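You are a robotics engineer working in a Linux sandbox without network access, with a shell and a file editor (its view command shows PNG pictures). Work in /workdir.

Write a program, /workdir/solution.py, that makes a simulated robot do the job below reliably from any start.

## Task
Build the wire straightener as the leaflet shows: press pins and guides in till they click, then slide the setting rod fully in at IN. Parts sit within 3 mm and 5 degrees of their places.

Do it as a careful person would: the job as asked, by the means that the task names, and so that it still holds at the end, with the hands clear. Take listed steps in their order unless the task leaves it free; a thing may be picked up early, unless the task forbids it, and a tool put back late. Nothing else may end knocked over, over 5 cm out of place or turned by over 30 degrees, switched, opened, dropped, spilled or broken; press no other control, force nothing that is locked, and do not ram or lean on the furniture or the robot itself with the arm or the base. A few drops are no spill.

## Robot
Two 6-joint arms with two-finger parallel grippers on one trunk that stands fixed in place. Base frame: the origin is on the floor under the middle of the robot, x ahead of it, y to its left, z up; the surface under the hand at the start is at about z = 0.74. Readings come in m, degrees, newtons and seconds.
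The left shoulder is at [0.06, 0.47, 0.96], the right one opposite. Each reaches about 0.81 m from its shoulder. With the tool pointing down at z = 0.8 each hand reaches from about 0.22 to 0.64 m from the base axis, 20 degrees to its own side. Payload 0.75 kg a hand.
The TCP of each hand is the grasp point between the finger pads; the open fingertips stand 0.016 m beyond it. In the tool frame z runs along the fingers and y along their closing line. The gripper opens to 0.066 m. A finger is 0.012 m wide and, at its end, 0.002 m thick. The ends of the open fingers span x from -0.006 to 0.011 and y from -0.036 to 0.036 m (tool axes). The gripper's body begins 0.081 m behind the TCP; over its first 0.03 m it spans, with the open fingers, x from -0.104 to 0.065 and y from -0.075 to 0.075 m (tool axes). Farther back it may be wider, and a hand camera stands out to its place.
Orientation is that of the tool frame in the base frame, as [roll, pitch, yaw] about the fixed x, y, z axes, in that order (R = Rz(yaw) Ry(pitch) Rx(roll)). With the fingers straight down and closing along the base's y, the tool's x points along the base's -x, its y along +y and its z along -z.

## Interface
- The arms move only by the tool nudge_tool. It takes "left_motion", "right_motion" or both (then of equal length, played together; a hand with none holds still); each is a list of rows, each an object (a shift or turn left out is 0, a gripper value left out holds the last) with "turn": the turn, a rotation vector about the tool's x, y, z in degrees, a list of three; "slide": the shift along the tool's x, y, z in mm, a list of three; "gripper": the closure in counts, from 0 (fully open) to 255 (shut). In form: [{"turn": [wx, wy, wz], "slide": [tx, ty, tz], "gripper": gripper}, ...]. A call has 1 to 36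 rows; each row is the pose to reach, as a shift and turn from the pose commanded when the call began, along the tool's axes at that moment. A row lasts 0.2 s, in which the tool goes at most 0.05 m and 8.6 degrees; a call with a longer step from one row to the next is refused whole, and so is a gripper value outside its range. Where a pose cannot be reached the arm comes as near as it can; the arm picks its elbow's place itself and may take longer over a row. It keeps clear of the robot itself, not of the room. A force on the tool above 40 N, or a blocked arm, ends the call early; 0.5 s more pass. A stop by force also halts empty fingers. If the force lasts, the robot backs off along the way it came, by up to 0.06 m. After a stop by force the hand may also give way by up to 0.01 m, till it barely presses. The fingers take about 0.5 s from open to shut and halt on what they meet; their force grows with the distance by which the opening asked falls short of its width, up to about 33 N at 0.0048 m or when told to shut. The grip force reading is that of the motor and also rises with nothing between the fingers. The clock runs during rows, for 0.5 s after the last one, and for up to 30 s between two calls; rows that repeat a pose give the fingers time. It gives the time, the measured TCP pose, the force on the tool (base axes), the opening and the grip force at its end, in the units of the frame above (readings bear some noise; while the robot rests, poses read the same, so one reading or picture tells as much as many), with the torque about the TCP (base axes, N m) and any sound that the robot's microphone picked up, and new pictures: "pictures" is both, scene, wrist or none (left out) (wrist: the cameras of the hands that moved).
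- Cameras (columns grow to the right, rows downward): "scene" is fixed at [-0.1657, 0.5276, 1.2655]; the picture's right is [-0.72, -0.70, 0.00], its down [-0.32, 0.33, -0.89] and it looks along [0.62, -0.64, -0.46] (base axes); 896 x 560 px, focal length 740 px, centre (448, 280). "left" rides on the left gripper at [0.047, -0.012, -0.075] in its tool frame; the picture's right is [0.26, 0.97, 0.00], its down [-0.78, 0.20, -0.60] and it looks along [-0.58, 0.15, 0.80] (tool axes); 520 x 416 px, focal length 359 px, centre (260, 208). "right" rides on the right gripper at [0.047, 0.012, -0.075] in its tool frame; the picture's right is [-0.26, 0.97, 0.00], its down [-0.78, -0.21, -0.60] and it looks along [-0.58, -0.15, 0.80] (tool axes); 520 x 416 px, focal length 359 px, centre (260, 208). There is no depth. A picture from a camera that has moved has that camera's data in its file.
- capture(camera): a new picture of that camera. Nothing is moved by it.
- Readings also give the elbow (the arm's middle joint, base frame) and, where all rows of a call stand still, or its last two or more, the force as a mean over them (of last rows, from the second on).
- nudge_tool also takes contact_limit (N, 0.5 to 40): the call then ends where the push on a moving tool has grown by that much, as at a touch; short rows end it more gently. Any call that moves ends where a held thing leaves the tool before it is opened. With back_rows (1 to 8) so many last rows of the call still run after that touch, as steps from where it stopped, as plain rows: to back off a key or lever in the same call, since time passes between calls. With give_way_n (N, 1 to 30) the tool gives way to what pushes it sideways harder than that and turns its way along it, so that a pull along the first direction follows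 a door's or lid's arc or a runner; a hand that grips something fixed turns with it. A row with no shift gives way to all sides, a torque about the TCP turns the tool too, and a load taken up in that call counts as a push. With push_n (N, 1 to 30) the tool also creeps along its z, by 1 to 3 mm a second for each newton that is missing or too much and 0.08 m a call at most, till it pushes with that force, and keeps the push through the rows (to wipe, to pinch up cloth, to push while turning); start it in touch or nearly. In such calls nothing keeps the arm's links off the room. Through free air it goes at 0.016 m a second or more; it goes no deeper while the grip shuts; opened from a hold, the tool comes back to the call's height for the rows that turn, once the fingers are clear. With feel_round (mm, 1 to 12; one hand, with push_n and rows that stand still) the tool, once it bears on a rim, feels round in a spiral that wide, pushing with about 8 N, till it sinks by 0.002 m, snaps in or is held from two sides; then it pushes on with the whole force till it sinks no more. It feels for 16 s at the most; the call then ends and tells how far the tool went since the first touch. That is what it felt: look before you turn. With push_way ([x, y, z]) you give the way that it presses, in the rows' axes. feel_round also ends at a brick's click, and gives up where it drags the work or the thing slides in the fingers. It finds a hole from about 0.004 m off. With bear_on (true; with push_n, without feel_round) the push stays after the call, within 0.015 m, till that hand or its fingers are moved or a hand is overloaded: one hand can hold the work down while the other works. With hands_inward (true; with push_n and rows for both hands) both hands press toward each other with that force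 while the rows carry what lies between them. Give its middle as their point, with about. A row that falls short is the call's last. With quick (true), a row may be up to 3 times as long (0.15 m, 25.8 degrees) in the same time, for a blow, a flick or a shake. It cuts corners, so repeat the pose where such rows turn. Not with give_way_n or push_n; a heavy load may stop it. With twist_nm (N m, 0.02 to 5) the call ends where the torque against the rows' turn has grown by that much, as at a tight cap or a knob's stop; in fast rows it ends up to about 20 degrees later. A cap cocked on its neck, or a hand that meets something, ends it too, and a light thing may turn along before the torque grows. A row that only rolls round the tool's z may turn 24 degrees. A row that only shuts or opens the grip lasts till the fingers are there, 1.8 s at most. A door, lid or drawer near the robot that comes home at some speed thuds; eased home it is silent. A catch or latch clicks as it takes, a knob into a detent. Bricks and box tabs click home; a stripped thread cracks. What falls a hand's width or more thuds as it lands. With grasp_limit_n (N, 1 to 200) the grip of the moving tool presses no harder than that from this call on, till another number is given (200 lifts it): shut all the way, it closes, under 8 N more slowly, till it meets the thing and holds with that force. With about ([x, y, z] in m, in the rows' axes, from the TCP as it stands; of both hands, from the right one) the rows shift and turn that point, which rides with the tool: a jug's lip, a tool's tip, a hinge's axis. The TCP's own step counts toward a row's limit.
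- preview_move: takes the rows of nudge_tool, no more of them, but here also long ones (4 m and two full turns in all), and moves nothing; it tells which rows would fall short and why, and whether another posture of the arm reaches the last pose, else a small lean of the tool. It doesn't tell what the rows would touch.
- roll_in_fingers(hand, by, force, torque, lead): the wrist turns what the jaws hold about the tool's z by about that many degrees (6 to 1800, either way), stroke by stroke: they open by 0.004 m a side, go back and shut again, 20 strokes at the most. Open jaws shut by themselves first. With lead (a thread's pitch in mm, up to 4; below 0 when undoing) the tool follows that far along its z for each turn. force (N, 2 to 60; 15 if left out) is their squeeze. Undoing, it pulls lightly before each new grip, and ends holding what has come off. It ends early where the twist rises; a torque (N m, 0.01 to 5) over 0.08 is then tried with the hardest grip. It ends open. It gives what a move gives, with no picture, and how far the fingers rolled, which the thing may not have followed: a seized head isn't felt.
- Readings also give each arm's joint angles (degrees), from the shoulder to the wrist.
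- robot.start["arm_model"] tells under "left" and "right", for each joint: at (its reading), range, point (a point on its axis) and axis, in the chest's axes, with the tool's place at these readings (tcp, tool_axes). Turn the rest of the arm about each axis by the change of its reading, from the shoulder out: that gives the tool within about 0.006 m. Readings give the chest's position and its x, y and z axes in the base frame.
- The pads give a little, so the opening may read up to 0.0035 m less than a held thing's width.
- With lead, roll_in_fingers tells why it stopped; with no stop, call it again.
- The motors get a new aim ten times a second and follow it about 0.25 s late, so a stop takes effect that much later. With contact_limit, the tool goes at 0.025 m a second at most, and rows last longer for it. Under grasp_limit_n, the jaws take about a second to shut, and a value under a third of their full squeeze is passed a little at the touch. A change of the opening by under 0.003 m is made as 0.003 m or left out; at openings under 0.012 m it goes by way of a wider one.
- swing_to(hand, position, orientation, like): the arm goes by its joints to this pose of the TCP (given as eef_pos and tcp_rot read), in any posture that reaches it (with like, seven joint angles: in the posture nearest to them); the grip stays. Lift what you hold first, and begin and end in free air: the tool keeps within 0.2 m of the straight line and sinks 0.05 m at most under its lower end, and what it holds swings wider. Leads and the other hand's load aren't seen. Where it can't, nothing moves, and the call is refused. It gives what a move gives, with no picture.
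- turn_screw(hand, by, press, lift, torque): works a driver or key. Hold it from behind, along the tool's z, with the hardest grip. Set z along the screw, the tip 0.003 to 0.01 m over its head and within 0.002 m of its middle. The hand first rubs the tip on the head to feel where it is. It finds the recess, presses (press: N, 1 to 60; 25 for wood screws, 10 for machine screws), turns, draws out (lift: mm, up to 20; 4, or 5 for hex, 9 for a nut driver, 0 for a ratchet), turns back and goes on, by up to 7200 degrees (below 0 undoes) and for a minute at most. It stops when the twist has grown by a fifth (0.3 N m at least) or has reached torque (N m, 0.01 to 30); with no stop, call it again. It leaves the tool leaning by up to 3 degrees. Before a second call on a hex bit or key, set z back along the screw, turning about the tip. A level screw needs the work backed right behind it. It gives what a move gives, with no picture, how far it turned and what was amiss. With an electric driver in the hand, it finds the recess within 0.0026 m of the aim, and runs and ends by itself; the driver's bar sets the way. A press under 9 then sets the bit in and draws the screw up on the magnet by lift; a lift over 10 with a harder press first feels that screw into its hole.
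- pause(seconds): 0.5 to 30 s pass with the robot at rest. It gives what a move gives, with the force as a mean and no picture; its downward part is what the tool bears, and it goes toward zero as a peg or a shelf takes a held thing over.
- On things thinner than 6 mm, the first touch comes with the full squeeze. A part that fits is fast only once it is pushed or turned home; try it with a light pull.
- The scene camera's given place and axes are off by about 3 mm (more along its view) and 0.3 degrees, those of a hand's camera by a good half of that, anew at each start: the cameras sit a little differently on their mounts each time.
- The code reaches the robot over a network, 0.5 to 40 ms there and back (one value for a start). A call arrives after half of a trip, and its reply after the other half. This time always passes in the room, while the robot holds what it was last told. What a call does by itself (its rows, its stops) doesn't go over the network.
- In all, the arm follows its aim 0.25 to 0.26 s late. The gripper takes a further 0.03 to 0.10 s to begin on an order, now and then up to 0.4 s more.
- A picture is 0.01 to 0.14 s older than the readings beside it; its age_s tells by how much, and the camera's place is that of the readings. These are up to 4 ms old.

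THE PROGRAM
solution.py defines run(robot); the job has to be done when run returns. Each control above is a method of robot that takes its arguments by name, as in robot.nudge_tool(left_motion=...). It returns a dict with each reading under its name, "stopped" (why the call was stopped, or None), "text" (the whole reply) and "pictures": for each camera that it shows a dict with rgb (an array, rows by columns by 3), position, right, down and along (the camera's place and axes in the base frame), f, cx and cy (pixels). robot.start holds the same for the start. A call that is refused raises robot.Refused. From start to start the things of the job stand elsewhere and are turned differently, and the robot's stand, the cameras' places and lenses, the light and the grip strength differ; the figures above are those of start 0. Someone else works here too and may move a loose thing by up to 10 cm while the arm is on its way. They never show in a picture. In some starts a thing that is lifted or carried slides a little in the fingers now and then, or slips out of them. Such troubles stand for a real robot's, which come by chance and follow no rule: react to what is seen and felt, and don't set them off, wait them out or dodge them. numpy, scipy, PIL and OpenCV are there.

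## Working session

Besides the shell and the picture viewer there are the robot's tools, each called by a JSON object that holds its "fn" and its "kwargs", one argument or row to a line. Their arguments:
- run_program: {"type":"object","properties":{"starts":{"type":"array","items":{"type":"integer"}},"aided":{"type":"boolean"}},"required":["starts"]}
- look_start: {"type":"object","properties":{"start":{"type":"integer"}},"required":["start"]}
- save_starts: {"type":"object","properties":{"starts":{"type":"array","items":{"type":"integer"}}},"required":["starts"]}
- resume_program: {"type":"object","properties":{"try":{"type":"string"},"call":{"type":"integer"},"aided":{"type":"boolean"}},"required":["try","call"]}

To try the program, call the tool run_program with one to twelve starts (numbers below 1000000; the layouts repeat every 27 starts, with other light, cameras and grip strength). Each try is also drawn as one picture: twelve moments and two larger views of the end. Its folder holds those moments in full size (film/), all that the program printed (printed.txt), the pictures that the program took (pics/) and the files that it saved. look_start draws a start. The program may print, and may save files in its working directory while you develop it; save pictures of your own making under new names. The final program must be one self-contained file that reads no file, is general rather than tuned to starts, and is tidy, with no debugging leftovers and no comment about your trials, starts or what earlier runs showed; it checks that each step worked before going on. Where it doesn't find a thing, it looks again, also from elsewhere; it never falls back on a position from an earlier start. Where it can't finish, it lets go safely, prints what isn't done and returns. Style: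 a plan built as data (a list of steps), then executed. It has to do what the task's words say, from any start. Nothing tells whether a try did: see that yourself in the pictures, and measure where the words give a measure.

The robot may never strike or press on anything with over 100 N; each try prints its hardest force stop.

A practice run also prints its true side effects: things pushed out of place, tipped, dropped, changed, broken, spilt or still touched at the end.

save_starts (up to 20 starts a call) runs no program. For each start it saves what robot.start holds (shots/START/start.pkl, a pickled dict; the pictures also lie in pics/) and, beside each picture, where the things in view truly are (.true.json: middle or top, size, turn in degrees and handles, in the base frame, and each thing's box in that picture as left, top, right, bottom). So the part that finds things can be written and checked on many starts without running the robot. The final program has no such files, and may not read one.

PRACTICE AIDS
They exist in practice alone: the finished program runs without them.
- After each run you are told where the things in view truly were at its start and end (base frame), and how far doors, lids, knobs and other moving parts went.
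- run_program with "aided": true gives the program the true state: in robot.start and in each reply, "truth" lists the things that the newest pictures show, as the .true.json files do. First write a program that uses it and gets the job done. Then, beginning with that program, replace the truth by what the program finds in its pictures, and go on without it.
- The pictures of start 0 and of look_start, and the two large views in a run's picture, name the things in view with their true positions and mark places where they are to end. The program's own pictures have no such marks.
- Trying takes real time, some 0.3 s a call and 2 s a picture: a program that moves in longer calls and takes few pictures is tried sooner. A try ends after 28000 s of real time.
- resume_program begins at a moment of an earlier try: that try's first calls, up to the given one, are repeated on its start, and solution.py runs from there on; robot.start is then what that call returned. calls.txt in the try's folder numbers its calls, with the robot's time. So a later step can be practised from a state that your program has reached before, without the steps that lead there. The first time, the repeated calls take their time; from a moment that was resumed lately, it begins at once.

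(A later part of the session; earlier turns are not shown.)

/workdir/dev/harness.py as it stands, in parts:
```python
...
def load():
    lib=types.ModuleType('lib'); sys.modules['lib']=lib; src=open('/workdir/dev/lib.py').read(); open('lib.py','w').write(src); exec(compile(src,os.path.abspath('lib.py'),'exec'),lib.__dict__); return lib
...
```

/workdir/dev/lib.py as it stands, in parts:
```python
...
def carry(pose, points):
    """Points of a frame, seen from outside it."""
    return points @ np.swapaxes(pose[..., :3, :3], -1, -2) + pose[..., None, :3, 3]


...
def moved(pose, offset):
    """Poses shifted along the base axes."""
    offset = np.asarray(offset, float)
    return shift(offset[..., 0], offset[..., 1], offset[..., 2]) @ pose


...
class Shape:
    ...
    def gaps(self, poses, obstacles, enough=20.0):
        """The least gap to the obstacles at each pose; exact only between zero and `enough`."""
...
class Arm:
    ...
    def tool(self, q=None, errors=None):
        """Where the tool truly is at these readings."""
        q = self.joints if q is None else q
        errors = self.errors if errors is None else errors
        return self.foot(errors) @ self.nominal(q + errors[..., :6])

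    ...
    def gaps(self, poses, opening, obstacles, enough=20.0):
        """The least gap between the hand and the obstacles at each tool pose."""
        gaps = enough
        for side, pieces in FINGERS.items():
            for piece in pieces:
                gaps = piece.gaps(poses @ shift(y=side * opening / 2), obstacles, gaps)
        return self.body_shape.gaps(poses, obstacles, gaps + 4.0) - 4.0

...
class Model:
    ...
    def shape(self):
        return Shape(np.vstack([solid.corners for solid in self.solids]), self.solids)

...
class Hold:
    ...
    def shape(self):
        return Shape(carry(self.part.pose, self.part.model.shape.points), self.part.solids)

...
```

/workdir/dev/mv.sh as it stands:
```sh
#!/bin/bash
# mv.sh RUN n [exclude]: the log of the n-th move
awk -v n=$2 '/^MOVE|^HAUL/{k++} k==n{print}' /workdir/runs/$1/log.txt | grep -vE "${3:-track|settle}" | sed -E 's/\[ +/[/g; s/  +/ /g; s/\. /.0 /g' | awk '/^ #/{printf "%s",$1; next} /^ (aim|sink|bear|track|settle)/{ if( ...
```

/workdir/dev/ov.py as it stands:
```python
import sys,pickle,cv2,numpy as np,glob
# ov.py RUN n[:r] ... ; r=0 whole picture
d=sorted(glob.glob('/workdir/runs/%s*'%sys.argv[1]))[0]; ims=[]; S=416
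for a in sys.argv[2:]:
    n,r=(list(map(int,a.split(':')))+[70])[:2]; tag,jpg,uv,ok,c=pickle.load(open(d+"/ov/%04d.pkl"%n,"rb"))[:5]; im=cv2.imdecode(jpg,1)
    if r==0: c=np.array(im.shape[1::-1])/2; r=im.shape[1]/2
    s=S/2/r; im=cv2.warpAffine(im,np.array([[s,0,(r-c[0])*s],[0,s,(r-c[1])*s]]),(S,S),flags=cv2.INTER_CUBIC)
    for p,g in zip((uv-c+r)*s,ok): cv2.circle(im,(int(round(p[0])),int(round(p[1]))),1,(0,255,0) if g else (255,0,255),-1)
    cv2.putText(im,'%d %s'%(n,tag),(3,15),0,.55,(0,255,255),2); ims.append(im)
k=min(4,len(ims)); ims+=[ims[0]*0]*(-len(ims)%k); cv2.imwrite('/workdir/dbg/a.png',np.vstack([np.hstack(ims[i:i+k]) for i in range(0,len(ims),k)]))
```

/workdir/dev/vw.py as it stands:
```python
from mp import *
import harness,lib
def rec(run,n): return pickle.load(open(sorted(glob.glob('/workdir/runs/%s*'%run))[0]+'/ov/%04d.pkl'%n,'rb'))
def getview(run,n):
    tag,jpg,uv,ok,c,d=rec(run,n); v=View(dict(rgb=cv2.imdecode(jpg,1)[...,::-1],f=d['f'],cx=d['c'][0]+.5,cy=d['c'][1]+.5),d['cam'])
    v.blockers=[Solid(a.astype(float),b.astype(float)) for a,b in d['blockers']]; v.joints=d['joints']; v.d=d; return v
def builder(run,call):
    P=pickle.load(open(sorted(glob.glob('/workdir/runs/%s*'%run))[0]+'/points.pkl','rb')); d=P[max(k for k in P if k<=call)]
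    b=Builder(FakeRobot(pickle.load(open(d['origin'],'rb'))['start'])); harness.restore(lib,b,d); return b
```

View /workdir/runs/023_start108/film.png

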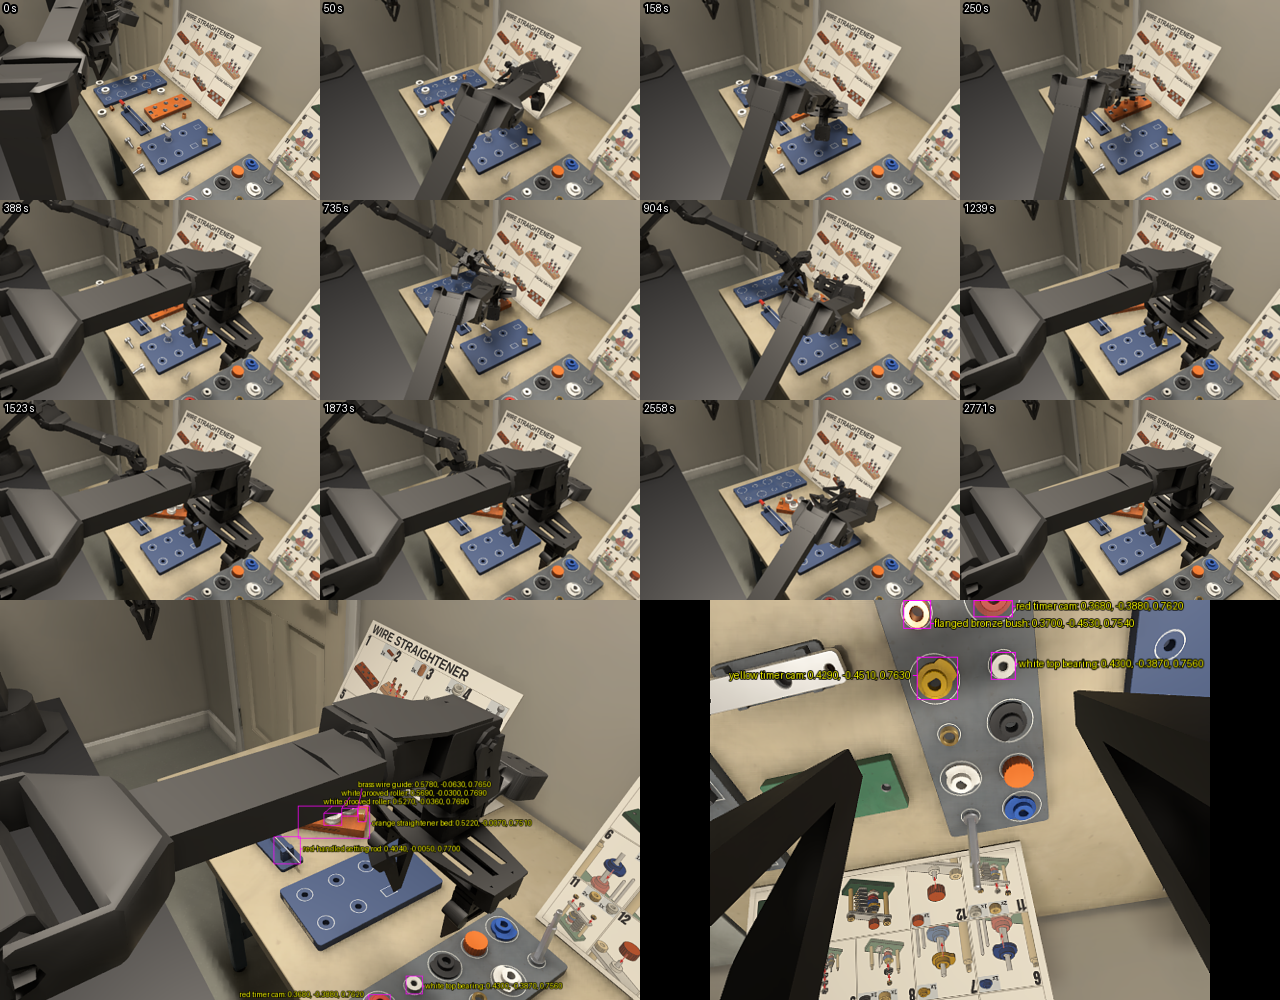

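```bash
cd /workdir/dev; export OMP_NUM_THREADS=1 OPENBLAS_NUM_THREADS=1; cat > /tmp/a5.py <<'E'
import sys,re; sys.path.insert(0,'/workdir/dev')
from vw import *
np.set_printoptions(precision=1,suppress=True,linewidth=200)
for run,ks in (('023_start108',(17,18,28)),('023_start109',(18,20,40)),('023_start118',(33,)),('023_start125',(24,))):
    L=open('/workdir/runs/%s/log.txt'%run).read().split('\n'); k=0; calls=pickle.load(open('/workdir/runs/%s/calls.pkl'%run,'rb'))
    for i,l in enumerate(L):
        if l.startswith('POINT'): c0=int(l.split()[1][1:])
        if l.startswith(('MOVE','HAUL')):
            k+=1
            if k in ks:
                b=builder(run,c0); sc=b.scene
                print(run,k,l,'gap',[(t.model.name,round(float(BED.shape.gaps(moved(sc.bed.pose,UP)[None],t.solids)[0]),1)) for t in sc.trays+[sc.stand,sc.leaflet]+sc.loose if BED.shape.gaps(moved(sc.bed.pose,UP)[None],t.solids)[0]<15])
                cs=[c for c in calls if c[-1]>c0]; j=[n for n,c in enumerate(cs) if c[1]=='grip' and c[2]=='grasp'][-1 if 0 else 0]
                j=next(n for n,c in enumerate(cs) if c[2]=='relax' and cs[n+1][2]=='let_go')
                for c in cs[j-6:j+1]:
                    arm=b.arms[c[0]=='right']; T=arm.tool(c[5]); C=arm.tool(c[4][-1]+REST)
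                    print('  ',c[2],'q',c[5],'lead',c[4][-1]+REST-c[5],'tq',c[6],'F',c[7],'pad',carry(T,PAD[None])[0],carry(C,PAD[None])[0]-carry(T,PAD[None])[0])
E
python /tmp/a5.py
```

```text
023_start108 17 HAUL left [544.6 -22.  762. ] -1.27 -> [520.2  -0.6 762. ] -56.89 gap []
   grasp q [ 45.5  55.   55.8   8.5  45.1 -21.8] lead [-0.2 -1.   0.5  0.5 -0.1 -0.5] tq [-0.3 -2.4 -3.8  0.1 -2.3  0. ] F [ 8.9 -9.1  0.6] pad [495.8  -4.1 785.9] [1.3 0.3 8.5]
   follow q [ 43.4  54.4  56.9  15.8  46.8 -38.9] lead [-0.5 -0.9  0.8 -0.   0.7 -0.3] tq [ 0.5 -2.2 -4.7  0.4 -3.2 -0. ] F [ 10.7 -12.7  -1.3] pad [493.6   3.3 786.6] [1.3 6.4 4.4]
   follow q [ 41.   54.4  56.6  20.8  51.7 -54.7] lead [-0.8  0.1 -0.3 -0.1  0.8  0. ] tq [ 1.2  0.  -0.1  0.1 -0.2 -0.1] F [-1.2 -1.6 -0.6] pad [492.   17.9 787.3] [5.3 6.8 0.5]
   follow q [ 39.4  56.4  52.5  23.6  58.2 -67.3] lead [-1.6  0.5 -0.3 -0.1  1.1 -0.2] tq [ 3.2  0.5  0.6  0.6  0.4 -0.1] F [-5.2 -2.2 -0.6] pad [491.6  24.5 787.5] [ 9.1 14.4 -4.7]
   follow q [ 37.8  59.7  45.9  25.   66.4 -78.1] lead [-2.3  0.7 -0.7 -0.5  1.4 -0.5] tq [3.  0.8 1.3 0.8 1.  0.1] F [-7.8  0.5 -0.2] pad [493.1  32.2 787.8] [14.5 20.8 -4.6]
   follow q [ 37.   66.   33.2  24.8  77.7 -87.2] lead [-2.8  0.3  0.1 -0.6  0.6 -0.4] tq [4.6 1.1 1.6 1.1 1.4 0. ] F [-10.7  -0.4  -0.2] pad [495.   36.9 788. ] [18.1 25.  -4.9]
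   relax q [ 37.   66.2  32.9  24.9  77.7 -87.2] lead [-0.   0.   0.3 -0.1 -0.  -0.1] tq [-0.2 -1.6 -2.   0.4 -1.5 -0. ] F [ 6.1 -5.5  0.7] pad [495.3  36.1 787.8] [-0.9  1.3 -2.3]
023_start108 18 HAUL left [536.7   0.9 762. ] -15.90 -> [532.3   6.3 762. ] -73.87 gap [('stand', 13.9)]
   grasp q [47.1 56.  51.2 -6.7 58.6 22.4] lead [-0.  -0.7 -0.4 -0.1  0.1  0. ] tq [-0.5  0.9  1.5 -0.2  0.9 -0. ] F [-3.6  4.9 -0.4] pad [493.5  30.9 786.1] [ 3.2 -1.9  9.2]
   follow q [45.9 54.9 53.5 -2.5 56.2  7.7] lead [-1.  -1.   0.4 -0.1  0.4 -0.7] tq [ 1.2 -2.8 -3.8  0.3 -2.4  0. ] F [ 6.2 -9.1  1.3] pad [493.5  31.3 785.8] [7.9 8.5 8.2]
   follow q [44.5 54.8 53.5  2.  56.8 -8.3] lead [-2.3 -0.3 -0.2 -0.6  0.6 -0.6] tq [ 3.1 -0.7 -1.2  0.9 -0.8  0.1] F [-0.9 -6.3  0. ] pad [493.4  34.1 786.2] [18.4 19.3  3.6]
   follow q [ 43.3  56.   51.1   6.1  59.4 -23.4] lead [-3.6  0.6 -0.8 -1.1  0.2 -0.7] tq [4.9 1.9 3.9 1.4 2.9 0.1] F [-16.1   4.8   0.7] pad [493.9  34.2 786.1] [29.6 30.1 -2.3]
   follow q [ 42.5  59.   45.2   8.8  64.8 -37.3] lead [-4.6  0.5 -0.8 -1.  -0.9 -1.1] tq [5.8 0.1 3.8 1.7 4.  0.1] F [-20.5   7.    5.3] pad [495.4  32.7 785.9] [39.5 35.6 -1. ]
   follow q [ 41.3  63.7  36.   11.   71.3 -50. ] lead [-4.9  0.8 -1.7 -1.1 -0.8 -1.2] tq [6.1 2.2 6.1 1.6 6.2 0.2] F [-28.5  14.2   4.8] pad [502.7  31.1 785.2] [44.6 37.8  0.8]
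   relax q [ 41.4  64.1  35.2  11.1  71.9 -49.9] lead [-0.  -0.2  0.8 -0.1 -0.6 -0.2] tq [-1.1 -5.8 -3.7  0.1 -1.   0.1] F [ 4.4 -2.   8.4] pad [502.2  30.7 784.9] [-0.1  0.9 -2.3]
023_start108 28 HAUL left [519.1  -8.7 762. ] -44.61 -> [512.3   6.4 762. ] -75.00 gap [('stand', 5.7)]
   grasp q [ 42.9  54.   55.6   6.   56.2 154.3] lead [-0.1  0.5 -0.4 -0.  -0.1 -0.3] tq [ 0.4 -0.8  0.7  0.2  1.   0. ] F [-4.3  3.3  3. ] pad [496.2  37.4 785.1] [ 1.7  0.6 -3.1]
   follow q [ 42.1  54.5  54.7   8.3  57.5 145.8] lead [-0.6  0.1 -0.4 -0.1  0.5 -0.1] tq [ 0.7  3.5  3.5 -0.   1.6  0. ] F [-7.   5.  -3.8] pad [495.8  38.2 785.4] [4.6 4.6 0.9]
   follow q [ 41.6  55.2  53.3   9.7  59.2 138.7] lead [-1.5  0.4 -0.6  0.   0.9 -0.6] tq [1.8 3.2 3.  0.3 1.3 0. ] F [-7.2  2.6 -3.8] pad [495.6  38.5 785.6] [10.3 12.1 -0.7]
   follow q [ 41.   56.5  50.6  11.4  62.2 131. ] lead [-2.6  0.5 -0.4 -0.3  0.7 -0.5] tq [4.  0.7 1.8 1.  1.4 0. ] F [-10.1   0.4   0.6] pad [495.6  39.  785.7] [18.  21.7 -3.2]
   follow q [ 40.6  57.9  47.8  12.2  65.  124.2] lead [-3.2  0.5 -0.7 -0.3  0.8 -0.8] tq [3.8 0.7 2.  1.  1.7 0. ] F [-11.    1.9   1.1] pad [495.5  39.2 785.9] [23.1 26.3 -2.6]
   follow q [ 40.2  60.   43.6  13.2  69.  117.5] lead [-3.6  0.5 -0.7 -0.4  0.3 -0.8] tq [5.1 1.9 3.3 1.2 2.6 0. ] F [-14.9   2.8   0.1] pad [495.6  39.1 786.1] [27.4 29.3 -2. ]
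   relax q [ 40.1  59.9  43.9  13.4  68.6 117.2] lead [ 0.   0.4 -0.3 -0.3  0.4  0.3] tq [-0.1 -2.4 -2.4  0.2 -1.3  0. ] F [ 4.8 -4.4  2.2] pad [495.7  38.6 786. ] [-0.7  0.9 -2.5]
023_start109 18 HAUL right [543.5 -57.4 762. ] -171.90 -> [533.4 -48.6 762. ] -128.71 gap []
   grasp q [ 38.9  54.5  62.7 -15.7  26.2  21.8] lead [-0.1  0.4 -0.1 -0.6 -0.2  0.4] tq [-0.5 -0.5  1.6 -0.   1.  -0. ] F [-7.7 -6.8  3. ] pad [594.2 -68.5 785.4] [ 1.2 -1.2 -3.2]
   follow q [37.  55.2 60.9 -1.1 27.   1.1] lead [ 0.6  0.9 -0.8  0.6 -0.5 -0.6] tq [-1.6 -2.7  3.  -0.2  2.5 -0. ] F [-17.7 -16.    9.7] pad [596.7 -67.  784.9] [-2.9  8.  -4.6]
   follow q [ 35.3  56.7  57.9  12.4  29.2 -18.7] lead [ 1.7  0.8 -0.6  1.3 -0.8 -1.1] tq [-1.8 -2.7  3.9 -0.4  3.1  0. ] F [-22.5 -19.9  11.2] pad [600.6 -62.4 785. ] [-11.3  19.4  -3.5]
   follow q [ 33.7  58.7  54.3  23.3  33.1 -35.7] lead [ 3.   0.7 -0.7  1.1 -0.4 -0.4] tq [-3.6 -1.8  3.5 -0.9  2.5 -0.1] F [-18.  -19.9   8.7] pad [602.3 -57.4 784.7] [-21.   30.9  -1.8]
   follow q [ 32.4  61.2  49.   29.5  39.3 -47.5] lead [ 3.7  0.6 -0.7  1.2 -0.2 -0.2] tq [-4.1 -1.   3.2 -1.   2.5  0. ] F [-14.9 -18.5   7.1] pad [602.9 -53.6 784.9] [-27.   37.6  -0.2]
   follow q [ 31.2  64.6  42.2  33.   46.6 -56. ] lead [ 4.2  0.5 -0.9  1.3  0.3  0. ] tq [-4.3  1.1  3.6 -1.4  2.4 -0. ] F [-13.3 -17.7   3.2] pad [602.4 -50.1 785. ] [-32.9  43.3   1.5]
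   relax q [ 31.2  64.7  41.9  32.9  46.8 -55.7] lead [-0.   0.2  0.2  0.2 -0.2 -0.3] tq [ 0.1 -1.3  0.5  0.1  1.   0. ] F [-7.5 -5.4  3.8] pad [602.3 -49.9 785.1] [-0.5 -0.6 -3. ]
023_start109 20 HAUL right [548.7 -47.2 762. ] -164.46 -> [533.1 -44.6 762. ] -120.12 gap []
   grasp q [ 40.5  58.3  54.9 -19.5  30.9  27.9] lead [-0.1  0.6 -0.7  0.3  0.1 -0.3] tq [ 0.  -0.1  2.1  0.2  1.5  0. ] F [-9.8 -7.6  3.1] pad [600.9 -51.5 786.3] [ 1.6 -0.3 -3. ]
   follow q [38.7 58.1 55.1 -7.1 29.1  9.6] lead [ 0.6  0.1 -0.5  0.3 -0.2 -0.5] tq [-1.  -2.6 -1.3 -0.2 -0.2  0. ] F [ 0.5 -1.3  4.2] pad [602.4 -50.4 786.1] [-2.6  7.7  2.9]
   follow q [ 36.8  58.4  54.5   6.7  29.8 -10.6] lead [ 1.8  0.8 -1.3  0.6  0.1 -0.5] tq [-2.5 -0.6  3.2 -0.5  2.4 -0. ] F [-14.1 -15.2   5.8] pad [602.5 -50.1 786. ] [-11.7  20.2  -1.2]
   follow q [ 34.9  59.8  51.7  18.3  33.5 -28.5] lead [ 3.3  0.9 -0.9  0.9 -0.5 -0.4] tq [-3.4 -1.7  3.2 -0.7  2.5 -0. ] F [-17.  -19.    8.3] pad [603.7 -49.  785.7] [-23.6  34.2  -3. ]
   follow q [ 33.4  61.8  47.9  26.4  38.  -42.5] lead [ 4.   0.7 -0.7  1.3 -0.2 -0.3] tq [-4.6 -1.   3.4 -1.1  2.6 -0.1] F [-16.5 -20.8   7.3] pad [604.1 -46.5 785.3] [-30.8  40.9  -1.3]
   follow q [ 32.   64.2  43.   31.2  44.2 -52.7] lead [ 4.7  0.6 -0.9  1.8  0.5 -0.5] tq [-4.6  0.5  3.1 -1.3  2.1 -0.1] F [-12.4 -17.6   3.7] pad [603.5 -46.2 785.3] [-38.5  48.4   0.7]
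   relax q [ 32.   64.2  43.   31.4  44.2 -52.7] lead [-0.   0.2  0.  -0.2  0.  -0. ] tq [ 0.2 -2.6 -1.4  0.4 -0.1  0. ] F [-0.4  0.   3.9] pad [603.2 -45.6 785.2] [-0.3 -1.  -2.8]
023_start109 40 HAUL right [535.9 -32.7 762. ] -152.56 -> [527.8 -43.8 762. ] -105.00 gap [('guide', -5.7)]
   grasp q [42.9 55.6 51.6 -2.9 64.8 15.8] lead [-0.1  0.8 -1.1 -0.2  0.5  0.3] tq [ 0.3 -2.8 -1.8  0.  -0.4 -0. ] F [1.4 1.9 4.4] pad [500.  -70.9 785. ] [ 1.9 -0.2 -2.4]
   follow q [42.1 55.3 52.1 -0.1 64.3  3.8] lead [-0.8 -0.8  0.7 -0.5 -0.2 -0.1] tq [ 0.4  1.2 -0.1  0.1 -0.8  0. ] F [ 2.   2.7 -3.4] pad [499.9 -71.3 785.1] [ 6.  -7.4  4.8]
   follow q [41.5 55.3 52.1  1.9 64.3 -7.3] lead [-2.  -0.6  0.4 -0.7  0.  -0.8] tq [ 2.5 -0.5 -2.   0.9 -1.8  0.1] F [ 3.2  8.5 -1.8] pad [499.7 -71.4 785.2] [ 15.1 -18.1   4.2]
   follow q [ 40.9  55.7  51.2   4.   65.5 -19.7] lead [-3.4  0.3 -0.7 -0.9  0.4 -0.4] tq [4.5 3.1 3.9 1.3 2.3 0. ] F [-13.9  -2.4  -2.2] pad [499.6 -72.  785.6] [ 25.6 -29.1  -0.2]
   follow q [ 40.4  57.5  47.5   5.5  68.9 -30.2] lead [-4.2  0.5 -0.7 -0.8 -0.5 -1.1] tq [4.4 2.1 5.  1.3 4.  0.1] F [-20.1  -8.    2. ] pad [500.5 -71.3 785.6] [ 32.5 -34.2  -2.1]
   follow q [ 39.9  59.9  42.9   7.2  72.7 -40.8] lead [-4.7  0.7 -1.2 -1.1 -1.2 -1.6] tq [5.6 1.  5.8 1.7 5.9 0.2] F [-28.1 -12.4   6.6] pad [501.8 -69.6 785.1] [ 40.1 -37.2  -0.8]
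   relax q [ 39.9  59.7  43.3   7.1  72.7 -40.6] lead [-0.   0.4 -0.3  0.1  0.  -0.2] tq [-1.  -4.7 -3.6 -0.1 -1.3  0. ] F [6.2 3.4 6.3] pad [501.1 -70.3 785. ] [ 0.1  0.3 -2.4]
023_start118 33 HAUL left [528.2  67.8 762. ] -107.03 -> [520.8  55.9 762. ] -105.00 gap [('tray', 2.1), ('guide', -1.6)]
   grasp q [ 33.4  54.8  54.3   6.   57.9 151.4] lead [ 0.2  0.6 -0.7  0.2  0.1  0.2] tq [ 0.3 -0.1  2.  -0.1  1.9 -0. ] F [-8.4  5.3  3. ] pad [559.9 111.6 784.9] [-0.4 -2.7 -3. ]
   follow q [ 33.5  54.7  54.6   5.7  57.6 152.1] lead [ 0.3 -0.5  0.1  0.   0.2  0.5] tq [-0.3 -2.3 -3.8  0.1 -2.4 -0. ] F [11.3 -7.2  0.4] pad [559.6 111.5 784.8] [-1.8 -2.4  4.2]
   follow q [ 33.6  54.5  55.    5.5  57.3 153. ] lead [ 0.7 -0.5  0.   0.1  0.5  0.6] tq [-1.  -2.1 -4.1 -0.1 -2.7 -0. ] F [13.3 -7.3 -0.4] pad [559.5 111.5 785. ] [-4.8 -6.1  5.2]
   follow q [ 33.7  54.5  55.1   5.2  57.2 153.7] lead [ 1.2 -0.7  0.   0.2  0.7  0.7] tq [-1.4 -1.5 -4.3 -0.2 -3.2 -0. ] F [15.7 -8.2 -2.1] pad [559.3 111.5 784.6] [ -8.8 -11.1   6.4]
   follow q [ 33.7  54.5  55.    5.1  57.4 154.7] lead [ 2.  -1.   0.4  0.2  0.5  0.7] tq [-2.5  1.2 -1.9 -0.7 -2.4 -0. ] F [11.9 -3.5 -5.7] pad [559.1 111.6 784.7] [-13.8 -17.3   8.1]
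   follow q [ 34.   54.4  55.1   4.3  57.2 156. ] lead [ 2.2 -1.3  0.7  0.8  0.4  0.2] tq [-3.2  0.7 -3.  -0.8 -3.1  0.1] F [16.5 -5.4 -5.9] pad [558.8 111.6 784.8] [-16.5 -20.6   9.7]
   relax q [ 34.   54.4  55.1   4.3  57.3 156.2] lead [-0.   0.2  0.1  0.  -0.  -0.1] tq [ 0.2  1.   0.6  0.1  0.3 -0. ] F [-0.2 -0.2 -1.3] pad [558.9 111.5 784.9] [-0.7  0.5 -2.7]
023_start125 24 HAUL left [487.1 149.  762. ] 85.98 -> [483. 164. 762.] 70.00 gap []
   grasp q [  42.4   51.1   59.8    0.2   70.1 -137.5] lead [-0.1  0.8 -0.1  0.1  0.1 -0.2] tq [ 0.1 -1.8 -0.4 -0.   0.4  0. ] F [-1.9  1.4  3.9] pad [466.9 100.8 785.7] [-1.2  2.3 -7.7]
   follow q [  42.5   50.    61.8    0.2   68.2 -140.6] lead [-0.2 -1.2  0.7  0.   0.8 -0.4] tq [ 0.6  1.1 -4.   0.2 -4.1  0. ] F [ 13.6 -14.   -8.1] pad [465.5 101.  786. ] [-1.4  3.2  7.6]
   follow q [  42.6   48.8   64.2    0.5   67.7 -144.4] lead [-0.5 -1.4  0.9 -0.3  0.8  0.1] tq [ 1.   0.3 -4.1  0.4 -3.9 -0. ] F [ 11.3 -13.   -6.5] pad [458.1 104.3 785.9] [0.9 7.2 8.7]
   follow q [  42.8   47.3   67.     0.6   66.7 -147.6] lead [-1.1 -1.3  0.6 -0.6  0.7  0.1] tq [ 1.3  1.  -4.7  0.5 -4.3 -0. ] F [ 14.3 -16.5  -8.5] pad [450.5 108.4 786.1] [ 6.7 10.7  9.4]
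   follow q [  42.8   46.    69.6    0.6   65.2 -150.5] lead [-1.8 -1.2  0.2 -0.9  1.1 -0.1] tq [ 2.7  0.3 -3.8  1.  -3.2 -0. ] F [  8.3 -14.7  -5.5] pad [446.  111.5 786.4] [11.9 15.6  9.9]
   follow q [  42.9   45.2   71.1    0.5   64.7 -154. ] lead [-2.3 -1.3  0.5 -1.   0.7 -0.2] tq [ 2.9  1.3 -4.2  1.2 -4.  -0. ] F [ 10.6 -17.4  -8.7] pad [442.5 114.5 786.5] [14.8 19.2  9.2]
   relax q [  42.9   45.1   71.2    0.5   64.5 -153.9] lead [-0.   0.3 -0.1  0.   0.2 -0. ] tq [0.2 0.8 1.5 0.1 0.8 0. ] F [-3.3  2.5 -0.3] pad [442.5 114.6 786.5] [-0.6  0.4 -2.2]
```

```bash
cd /workdir; for a in "023_start118 20" "023_start118 22" "023_start118 24" "023_start118 29"; do echo "=== $a"; dev/mv.sh $a "  bed|search|sink|aim|settle|track" 260 | head -34; done
```

```text
=== 023_start118 20

MOVE guide left [469.8 -66.1 749.1] final worth 11.2 tilt 50 t 1230 
 refit guide [-0.1 2.1 0.8] 0.70 58 #244
 gripped 11.2 of 12.0 from 28.0 [1.3 0.4 0.2] 
 gauge [-0.6 -0.2 1.1 0.0 -0.1 -0.1] 0.98 0.98 13 #245
 gauge [-1.1 -0.0 1.7 -0.1 -0.2 -0.2] 0.68 0.68 24 #246#247
 post across 0.94 shown 0.70 at 290 room 45 of 55 
 gauge [-0.2 0.2 0.5 -0.2 -0.4 -0.2] 0.69 0.69 24 #248
 cross -3.00 [76 108 121 134 139 135 132 135 135 131 97] [-2.2 -1.9 -3.6] 0.79 24 0.64 48 #249#250#251
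 ENTRY [-0.1 -0.7 -1.6] [1.8 0.8 1.8] [0.1 -0.3 2.3] 
 LANDED guide [-2.6 1.8 -7.5] tilt 44 
 SUNK 7.5 of 6.5 #252#253
 CHECK guide [0.1 0.2 1.9] 0.46 87 2 #254#255
SETBACK Missing [622.6 115.4 765.1] 
 refind bed [-0.2 0.4 0.1 0.2 0.1 0.1] 0.72 1723 #256#257#258
 CHECK guide [-5.0 0.2 1.9] 0.33 157 3 #259#260#261
 ASTRAY [-6.9 1.2 18.3] 0.40 137 
REVIEW missing [0, 0, 0, 0, 0] bed [586.9 44.8 762.0 ] -117.03 
POINT c794 t1322 ('guide', 15) done 15 

=== 023_start118 22

MOVE guide left [624.8 114.0 761.2] final worth 9.3 tilt 34 t 1369 
 refit guide [-3.1 0.9 -0.2] 0.13 24 #263
SETBACK Missing [624.8 114.0 761.2] 
 refind bed [-0.1 -0.0 0.1 0.1 0.1 0.0 ] 0.72 1804 #264#265#266
 CHECK guide [0.8 1.5 2.5] 0.48 116 3 #267#268#269
REVIEW missing [0, 0, 1, 0, 0] bed [564.1 61.3 762.0 ] -98.74 
REVIEW missing [0, 0, 1, 0, 0] bed [564.1 61.3 762.0 ] -98.74 
POINT c850 t1482 ('guide', 15) done 15 

=== 023_start118 24

MOVE guide left [470.0 -63.3 746.6] final worth 11.5 tilt 38 t 1521 
 refit guide [0.1 -0.9 -1.5] 0.82 84 #274
 gripped 17.3 of 17.6 from 33.6 [0.6 1.1 -0.2] 
 gauge [0.2 0.3 1.7 0.6 -0.1 -0.4] 0.85 0.85 66 #275
 gauge [0.5 -0.1 -0.8 -0.0 -0.1 -0.2] 0.85 0.85 66 #276#277
 post across 0.98 shown 0.95 at 230 room 45 of 151 
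 gauge [-1.0 0.3 1.4 -0.3 -0.3 0.5] 0.78 0.78 66 #278
 cross 3.00 [64 92 102 113 125 136 140 133 122 114 83] [-1.1 2.8 1.2] 0.82 59 0.62 93 #279#280#281
 ENTRY [-6.3 1.2 -18.0 ] [-5.8 -1.1 -19.2] [-6.4 -1.3 -18.9] 
 LANDED guide [6.2 -1.7 18.3] tilt 52 
 gauge [0.2 -0.1 -0.5 0.5 -0.7 0.8] 0.72 0.85 59 #282
 cross 0.00 [60 92 106 117 128 136 136 128 117 109 80] [-0.7 2.7 0.7] 0.79 66 0.60 92 #283#284#285
 ENTRY [-5.9 3.4 -17.8] [-6.0 1.7 -18.5] [-6.0 1.7 -18.3] 
 gauge [0.6 -0.1 -1.3 -0.1 -0.7 -0.1] 0.81 0.81 66 #286
 cross 0.00 [67 102 111 116 124 132 134 129 119 113 83] [0.0 1.0 -0.2] 0.81 66 0.55 85 #287#288#289
 ENTRY [-5.8 1.9 -18.3] [-6.5 1.6 -17.9] [-5.8 1.9 -18.2] 
 LANDED guide [5.9 -2.0 18.4] tilt 51 
 gauge [-0.2 -0.1 0.3 0.0 -0.9 0.1] 0.83 0.83 66 #290
 cross 0.00 [58 90 107 118 126 135 137 130 122 114 83] [-1.1 1.2 -0.4] 0.83 66 0.57 90 #291#292#293
 ENTRY [-5.5 3.4 -18.5] [-5.8 2.5 -18.1] [-5.4 2.8 -18.5] 
 gauge [-0.1 0.1 0.2 0.1 -0.7 -0.0 ] 0.80 0.80 67 #294
 cross 0.00 [59 90 105 113 124 135 137 133 126 116 81] [-1.5 0.7 -0.1] 0.83 66 0.56 91 #295#296#297
 ENTRY [-5.2 1.9 -18.8] [-5.1 2.4 -18.2] [-5.1 2.5 -18.4] 
 LANDED guide [6.1 -2.0 18.4] tilt 50 
 gauge [-0.4 0.1 0.7 -0.1 0.0 0.2] 0.81 0.81 66 #298
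 cross 0.00 [65 93 102 113 125 133 133 131 127 119 84] [-1.6 1.0 0.4] 0.80 66 0.56 92 #299#300#301
 ENTRY [-6.4 2.6 -18.8] [-5.9 2.2 -18.6] [-6.3 2.1 -18.7] 
 gauge [-0.7 0.2 1.2 0.1 -0.5 -0.3] 0.74 0.74 66 #302
 cross 3.00 [64 91 100 108 117 127 131 130 127 121 87] [-0.9 1.5 0.8] 0.71 67 0.60 93 #303#304#305
 ENTRY [-6.4 2.0 -18.2] [-6.4 1.3 -18.7] [-6.4 1.3 -18.5] 
 LANDED guide [5.7 -1.2 18.7] tilt 52 
 gauge [-0.8 0.3 1.3 -0.0 -1.4 -0.2] 0.80 0.80 67 #306
 cross 0.00 [52 79 94 108 121 131 132 126 118 111 79] [-0.2 4.0 0.4] 0.83 66 0.50 85 #307#308#309
=== 023_start118 29

MOVE guide left [490.8 249.0 769.7] final worth 15.5 tilt 20 t 1856 
 refit guide [0.6 -0.1 -0.4] 0.87 24 #334
 gripped 11.7 of 12.0 from 28.0 [-0.3 -0.0 1.5] 
 gauge [0.1 0.3 -0.1 0.0 -0.0 0.1] 0.99 0.99 11 #335
 gauge [-0.5 0.1 0.9 0.0 0.0 0.1] 0.84 0.84 10 #336#337
 post across 0.95 shown 0.60 at 290 room 45 of 57 
 gauge [0.5 0.0 -0.7 0.0 -0.1 0.0 ] 0.92 0.92 11 #338
 cross -3.00 [107 146 151 156 156 151 135 109 104 112 82] [0.9 -0.5 2.0 ] 0.99 10 0.63 38 #339#340#341
 ENTRY [-3.9 2.5 -16.8] [-4.9 1.9 -19.1] [-4.5 2.3 -19.3] 
 LANDED guide [4.3 3.6 6.6] tilt 24 
 gauge [0.7 -0.1 -0.1 0.0 -0.0 -0.1] 0.79 0.79 11 #342
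 cross 3.00 [79 115 133 145 148 152 156 143 112 94 70] [-0.1 -0.4 -0.6] 0.90 12 0.72 30 #343#344#345
 ENTRY [-5.3 -3.6 -5.6] [-5.0 -3.8 -5.1] [-5.1 -3.6 -5.1] 
 gauge [0.3 0.0 -0.4 0.1 -0.1 -0.1] 0.91 0.91 12 #346
 cross 0.00 [88 127 141 152 156 157 143 115 98 96 73] [-0.7 -1.6 -1.1] 0.93 11 0.66 30 #347#348#349
 ENTRY [-3.8 -2.8 -5.4] [-2.9 -2.2 -4.9] [-3.4 -2.8 -4.5] 
SETBACK Setback row 1 steps farther than a row can; nothing moved 
 gauge [-0.2 0.1 0.2 -0.0 0.0 0.1] 0.89 0.89 12 #350
 gauge [-0.9 -0.0 1.3 -0.0 0.0 0.1] 0.88 0.88 11 #351
 refit guide [1.1 0.8 -0.7] 0.83 24 #352
 refind bed [3.7 2.6 0.1 0.1 0.0 -2.1] 0.70 1801 #353#354#355
 CHECK guide [1.8 1.5 3.5] 0.35 170 3 #356#357#358
 weeded guide [577.8 138.6 759.2] 0.26 183 
REVIEW missing [0, 0, 0, 0, 0] bed [531.6 65.9 762.0 ] -109.55 
POINT c1180 t1988 ('guide', 15) done 15 
```

```bash
cd /workdir; for a in "023_start109 33" "023_start109 16" "023_start125 20"; do echo "=== $a"; dev/mv.sh $a "  bed|search|sink|aim|settle|track" 260 | head -34; done
```

```text
=== 023_start109 33

MOVE guide right [613.5 -188.3 753.9] final worth 16.1 tilt 33 t 1946 
 refit guide [-2.4 -0.0 -0.8] 0.64 51 #262
 gripped 17.4 of 17.6 from 33.6 [-0.1 -0.4 0.1] 
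 gauge [-1.6 -0.2 2.5 0.3 -0.6 0.2] 0.57 0.57 67 #263
 gauge [-0.2 -0.3 1.4 0.3 -1.3 0.5] 0.69 0.69 61 #264#265
 post across 0.90 shown 0.80 at 230 room 45 of 115 
 gauge [0.5 0.1 -0.9 -0.1 -1.0 0.5] 0.75 0.75 61 #266
 cross -9.00 [98 136 142 140 132 130 126 114 101 94 69] [2.9 -1.4 3.2] 0.98 14 0.45 77 #267#268
 ENTRY [2.1 1.6 -4.8] [2.1 1.6 -4.8] 
 LANDED guide [-1.1 0.1 -3.3] tilt 22 
 bear 2 [-1.0 0.5 -3.9] [-8.7, -9.2, 9.1] | 5 [-1.1 0.7 -3.9] [-5.4, -5.3, 13.4] | 8 [-0.9 0.8 -3.9] [-3.1, -4.0, 16.0]
 SUNK 3.9 of 6.5 #269#270
 CHECK guide [-1.0 0.9 176.3] 0.34 92 2 #271#272
SETBACK Missing [464.8 -67.2 764.0 ] 
 refind bed [-0.5 0.5 -0.3 0.1 0.1 0.0 ] 0.64 1851 #273#274#275
 CHECK guide [-5.8 0.5 179.1] 0.35 86 3 #276#277#278
 ASTRAY [-7.3 0.5 163.4] 0.54 79 
REVIEW missing [0, 0, 0, 0, 0] bed [536.4 -35.3 762.0 ] -155.77 
POINT c1139 t2038 ('guide', 16) done 16 

=== 023_start109 16

MOVE pin right [408.3 -330.9 748.9] final worth 10.3 tilt 27 t 929 
 refit pin [-0.2 -0.5 0.1] 0.74 70 #199
 gripped 20.7 of 21.6 from 41.6 [-0.3 0.5 -0.9] 
 gauge [-2.2 -0.1 5.8 0.8 6.5 -1.6] 0.63 0.77 53 #200
SETBACK Setback the pin has slid in the fingers 
 gauge [0.3 -0.4 -0.2 -0.1 -0.1 0.3] 0.73 0.73 50 #201
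 gauge [-0.7 -0.5 1.4 -0.1 0.1 0.2] 0.73 0.73 51 #202
 refit pin [-0.6 2.7 -0.0 ] 0.38 54 #203
SETBACK Missing [413.1 -289.5 764.9] 
 refind bed [-1.0 0.6 -0.0 0.0 0.3 -0.1] 0.65 1800 #204#205#206
 CHECK pin [-3.1 1.4 2.9] 0.27 109 3 #207#208#209
 CHECK roller [0.2 0.3 0.6] 0.80 235 3 #210#211#212
REVIEW missing [0, 0, 0, 0, 0] bed [544.1 -57.8 762.0 ] -172.04 
POINT c640 t985 ('pin', 14) done 14 

=== 023_start125 20

MOVE guide left [482.1 -73.0 762.5] final worth 11.0 tilt 42 t 1297 
 refit guide [3.3 0.5 0.0 ] 0.05 84 #257
SETBACK Missing [482.1 -73.0 762.5] 
 refind bed [0.2 0.5 0.3 -0.1 0.0 -0.1] 0.69 1726 #258#259#260
 CHECK guide [-0.6 0.9 2.7] 0.41 93 3 #261#262#263
REVIEW missing [0, 0, 0, 0, 0] bed [487.0 149.0 762.] 85.93 
POINT c869 t1340 ('guide', 16) done 15 
```

```bash
cd /workdir; python dev/ov.py 023_start118 254:70 255:50 259:60 260:60 261:60 267:60 268:60 269:60; cp dbg/a.png dbg/b.png;  python dev/ov.py 023_start109 262:70 263:90 271:70 272:50 276:50 277:50 278:50 267:50; python -c "
import cv2,numpy as np
cv2.imwrite('dbg/a.png',np.vstack([cv2.imread('dbg/b.png'),cv2.imread('dbg/a.png')]))"; grep -E "CHECK guide" runs/02[23]_*/log.txt | sed -E 's/\[ +/[/g; s/  +/ /g' | awk '{print $(NF-2),$(NF)}' | sort -n | awk '{printf "%s/%s ",$1,$2}'
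```

```text
0.21/3 0.23/3 0.23/3 0.24/3 0.24/3 0.30/3 0.31/3 0.31/3 0.31/3 0.32/3 0.32/3 0.33/3 0.34/2 0.34/3 0.35/3 0.35/3 0.36/3 0.41/3 0.44/3 0.46/2 0.48/3 0.66/2 0.67/2 0.68/2 0.68/2 0.69/2 0.69/2 0.69/2 0.69/2 0.70/2 0.70/2 0.71/2 0.71/2 0.71/2 0.72/2 0.72/2 0.72/2 0.72/2 0.72/2 0.73/2 0.73/2 0.73/2 0.74/2 0.74/2 0.74/2 0.74/2 0.74/2 0.75/2 0.75/2 0.75/2 0.76/2 0.76/2 0.76/2 0.77/2 0.78/2 0.79/2 
```

View /workdir/dbg/a.png

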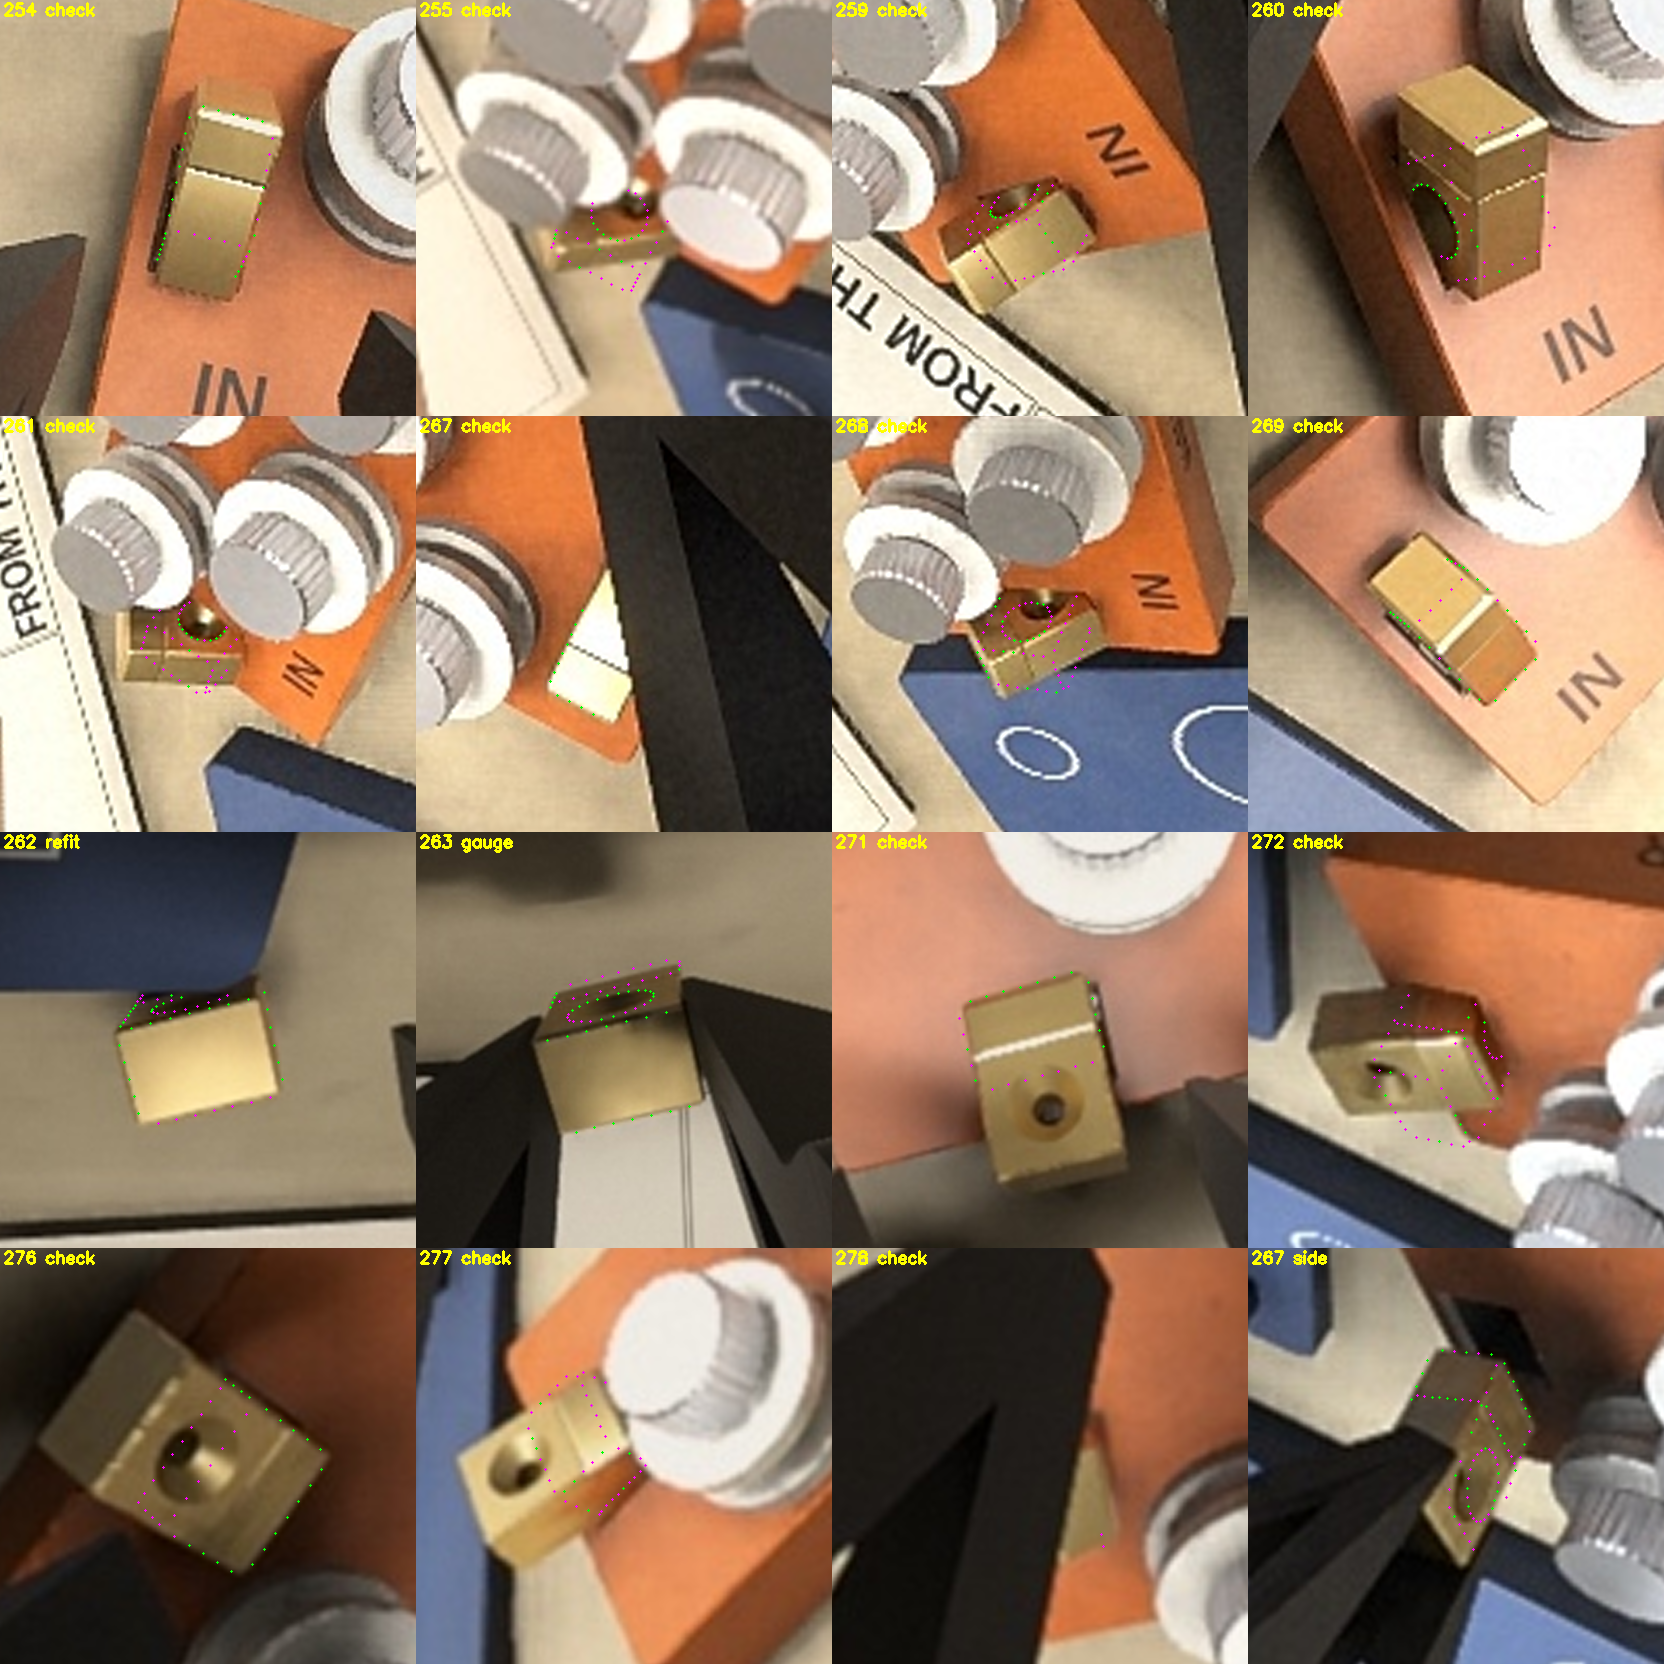

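```bash
cd /workdir; dev/mv.sh 023_start118 19 "  bed|search|sink|aim|settle|track" 200; python dev/ov.py 023_start118 240:60 241:90 242:90 243:60 244:60 245:90 248:90 249:40; cp dbg/a.png dbg/b.png;  python dev/ov.py 023_start109 262:0 264:90 266:90 267:30; python -c "
import cv2,numpy as np
cv2.imwrite('dbg/a.png',np.vstack([cv2.imread('dbg/b.png'),cv2.imread('dbg/a.png')]))"; grep -n "search.*guide" runs/023_start118/log.txt | head -20; grep -n "search.*guide" runs/023_start109/log.txt | head
```

```text
MOVE guide right [528.9 -206.9 769.6] [470.8 -64.1 749.0 ] worth 13.8 tilt 47 t 1192 
 refit guide [-4.2 -4.0 -0.4] 0.83 58 #240
 gripped 11.7 of 12.0 from 28.0 [0.1 -1.3 0.0 ] 
 gauge [-3.2 0.6 -3.5 -0.1 -0.4 0.1] 0.76 0.76 39 #241
 gauge [0.0 0.3 -0.7 -0.3 -0.7 -0.2] 0.71 0.71 41 #242
 refit guide [0.2 -0.3 -0.4] 0.76 58 #243
POINT c744 t1230 ('guide', 15) done 15 

10:   search [ 639.8 -161.1  750. ] 0.80 guide 0.70 490
16:   search [ 528.8 -206.1  766. ] 0.71 guide 0.59 433
1083:   search [599.6 107.4 772. ] 0.70 guide 0.47 206
1084:   search [599.6 122.4 772. ] 0.70 guide 0.45 221
1085:   search [608.6  95.4 772. ] 0.70 guide 0.46 86
1086:   search [608.6 134.4 772. ] 0.70 guide 0.42 139
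1088:   search [614.6 110.4 772. ] 0.70 guide 0.62 285
1122:   search [604.8 124.  772. ] 0.70 guide 0.42 110
1127:   search [622.8 136.  750. ] 0.70 guide 0.42 114
1129:   search [625.8 121.  750. ] 0.70 guide 0.30 188
1133:   search [571.8 127.  772. ] 0.36 guide 0.34 118
1134:   search [583.8 142.  772. ] 0.32 guide 0.34 155
1152:   search [550.8 112.  772. ] 0.22 guide 0.33 198
1186:   search [582.8 141.9 772. ] 0.36 guide 0.41 153
1194:   search [573.8 129.9 772. ] 0.30 guide 0.42 287
1434:   search [559.  146.6 772. ] 0.70 guide 0.60 222
1631:   search [532.  136.8 772. ] 0.70 guide 0.45 70
1632:   search [532.  151.8 772. ] 0.70 guide 0.45 70
1634:   search [541.  124.8 772. ] 0.70 guide 0.65 388
3:   search [ 610.8 -185.8  750. ] 0.88 guide 0.63 532
19:   search [ 505.8 -281.8  766. ] 0.63 guide 0.65 392
1334:   search [441.8 -75.2 750. ] 0.70 guide 0.37 307
1335:   search [441.8 -60.2 750. ] 0.70 guide 0.51 360
1336:   search [447.8 -57.2 772. ] 0.70 guide 0.56 456
```

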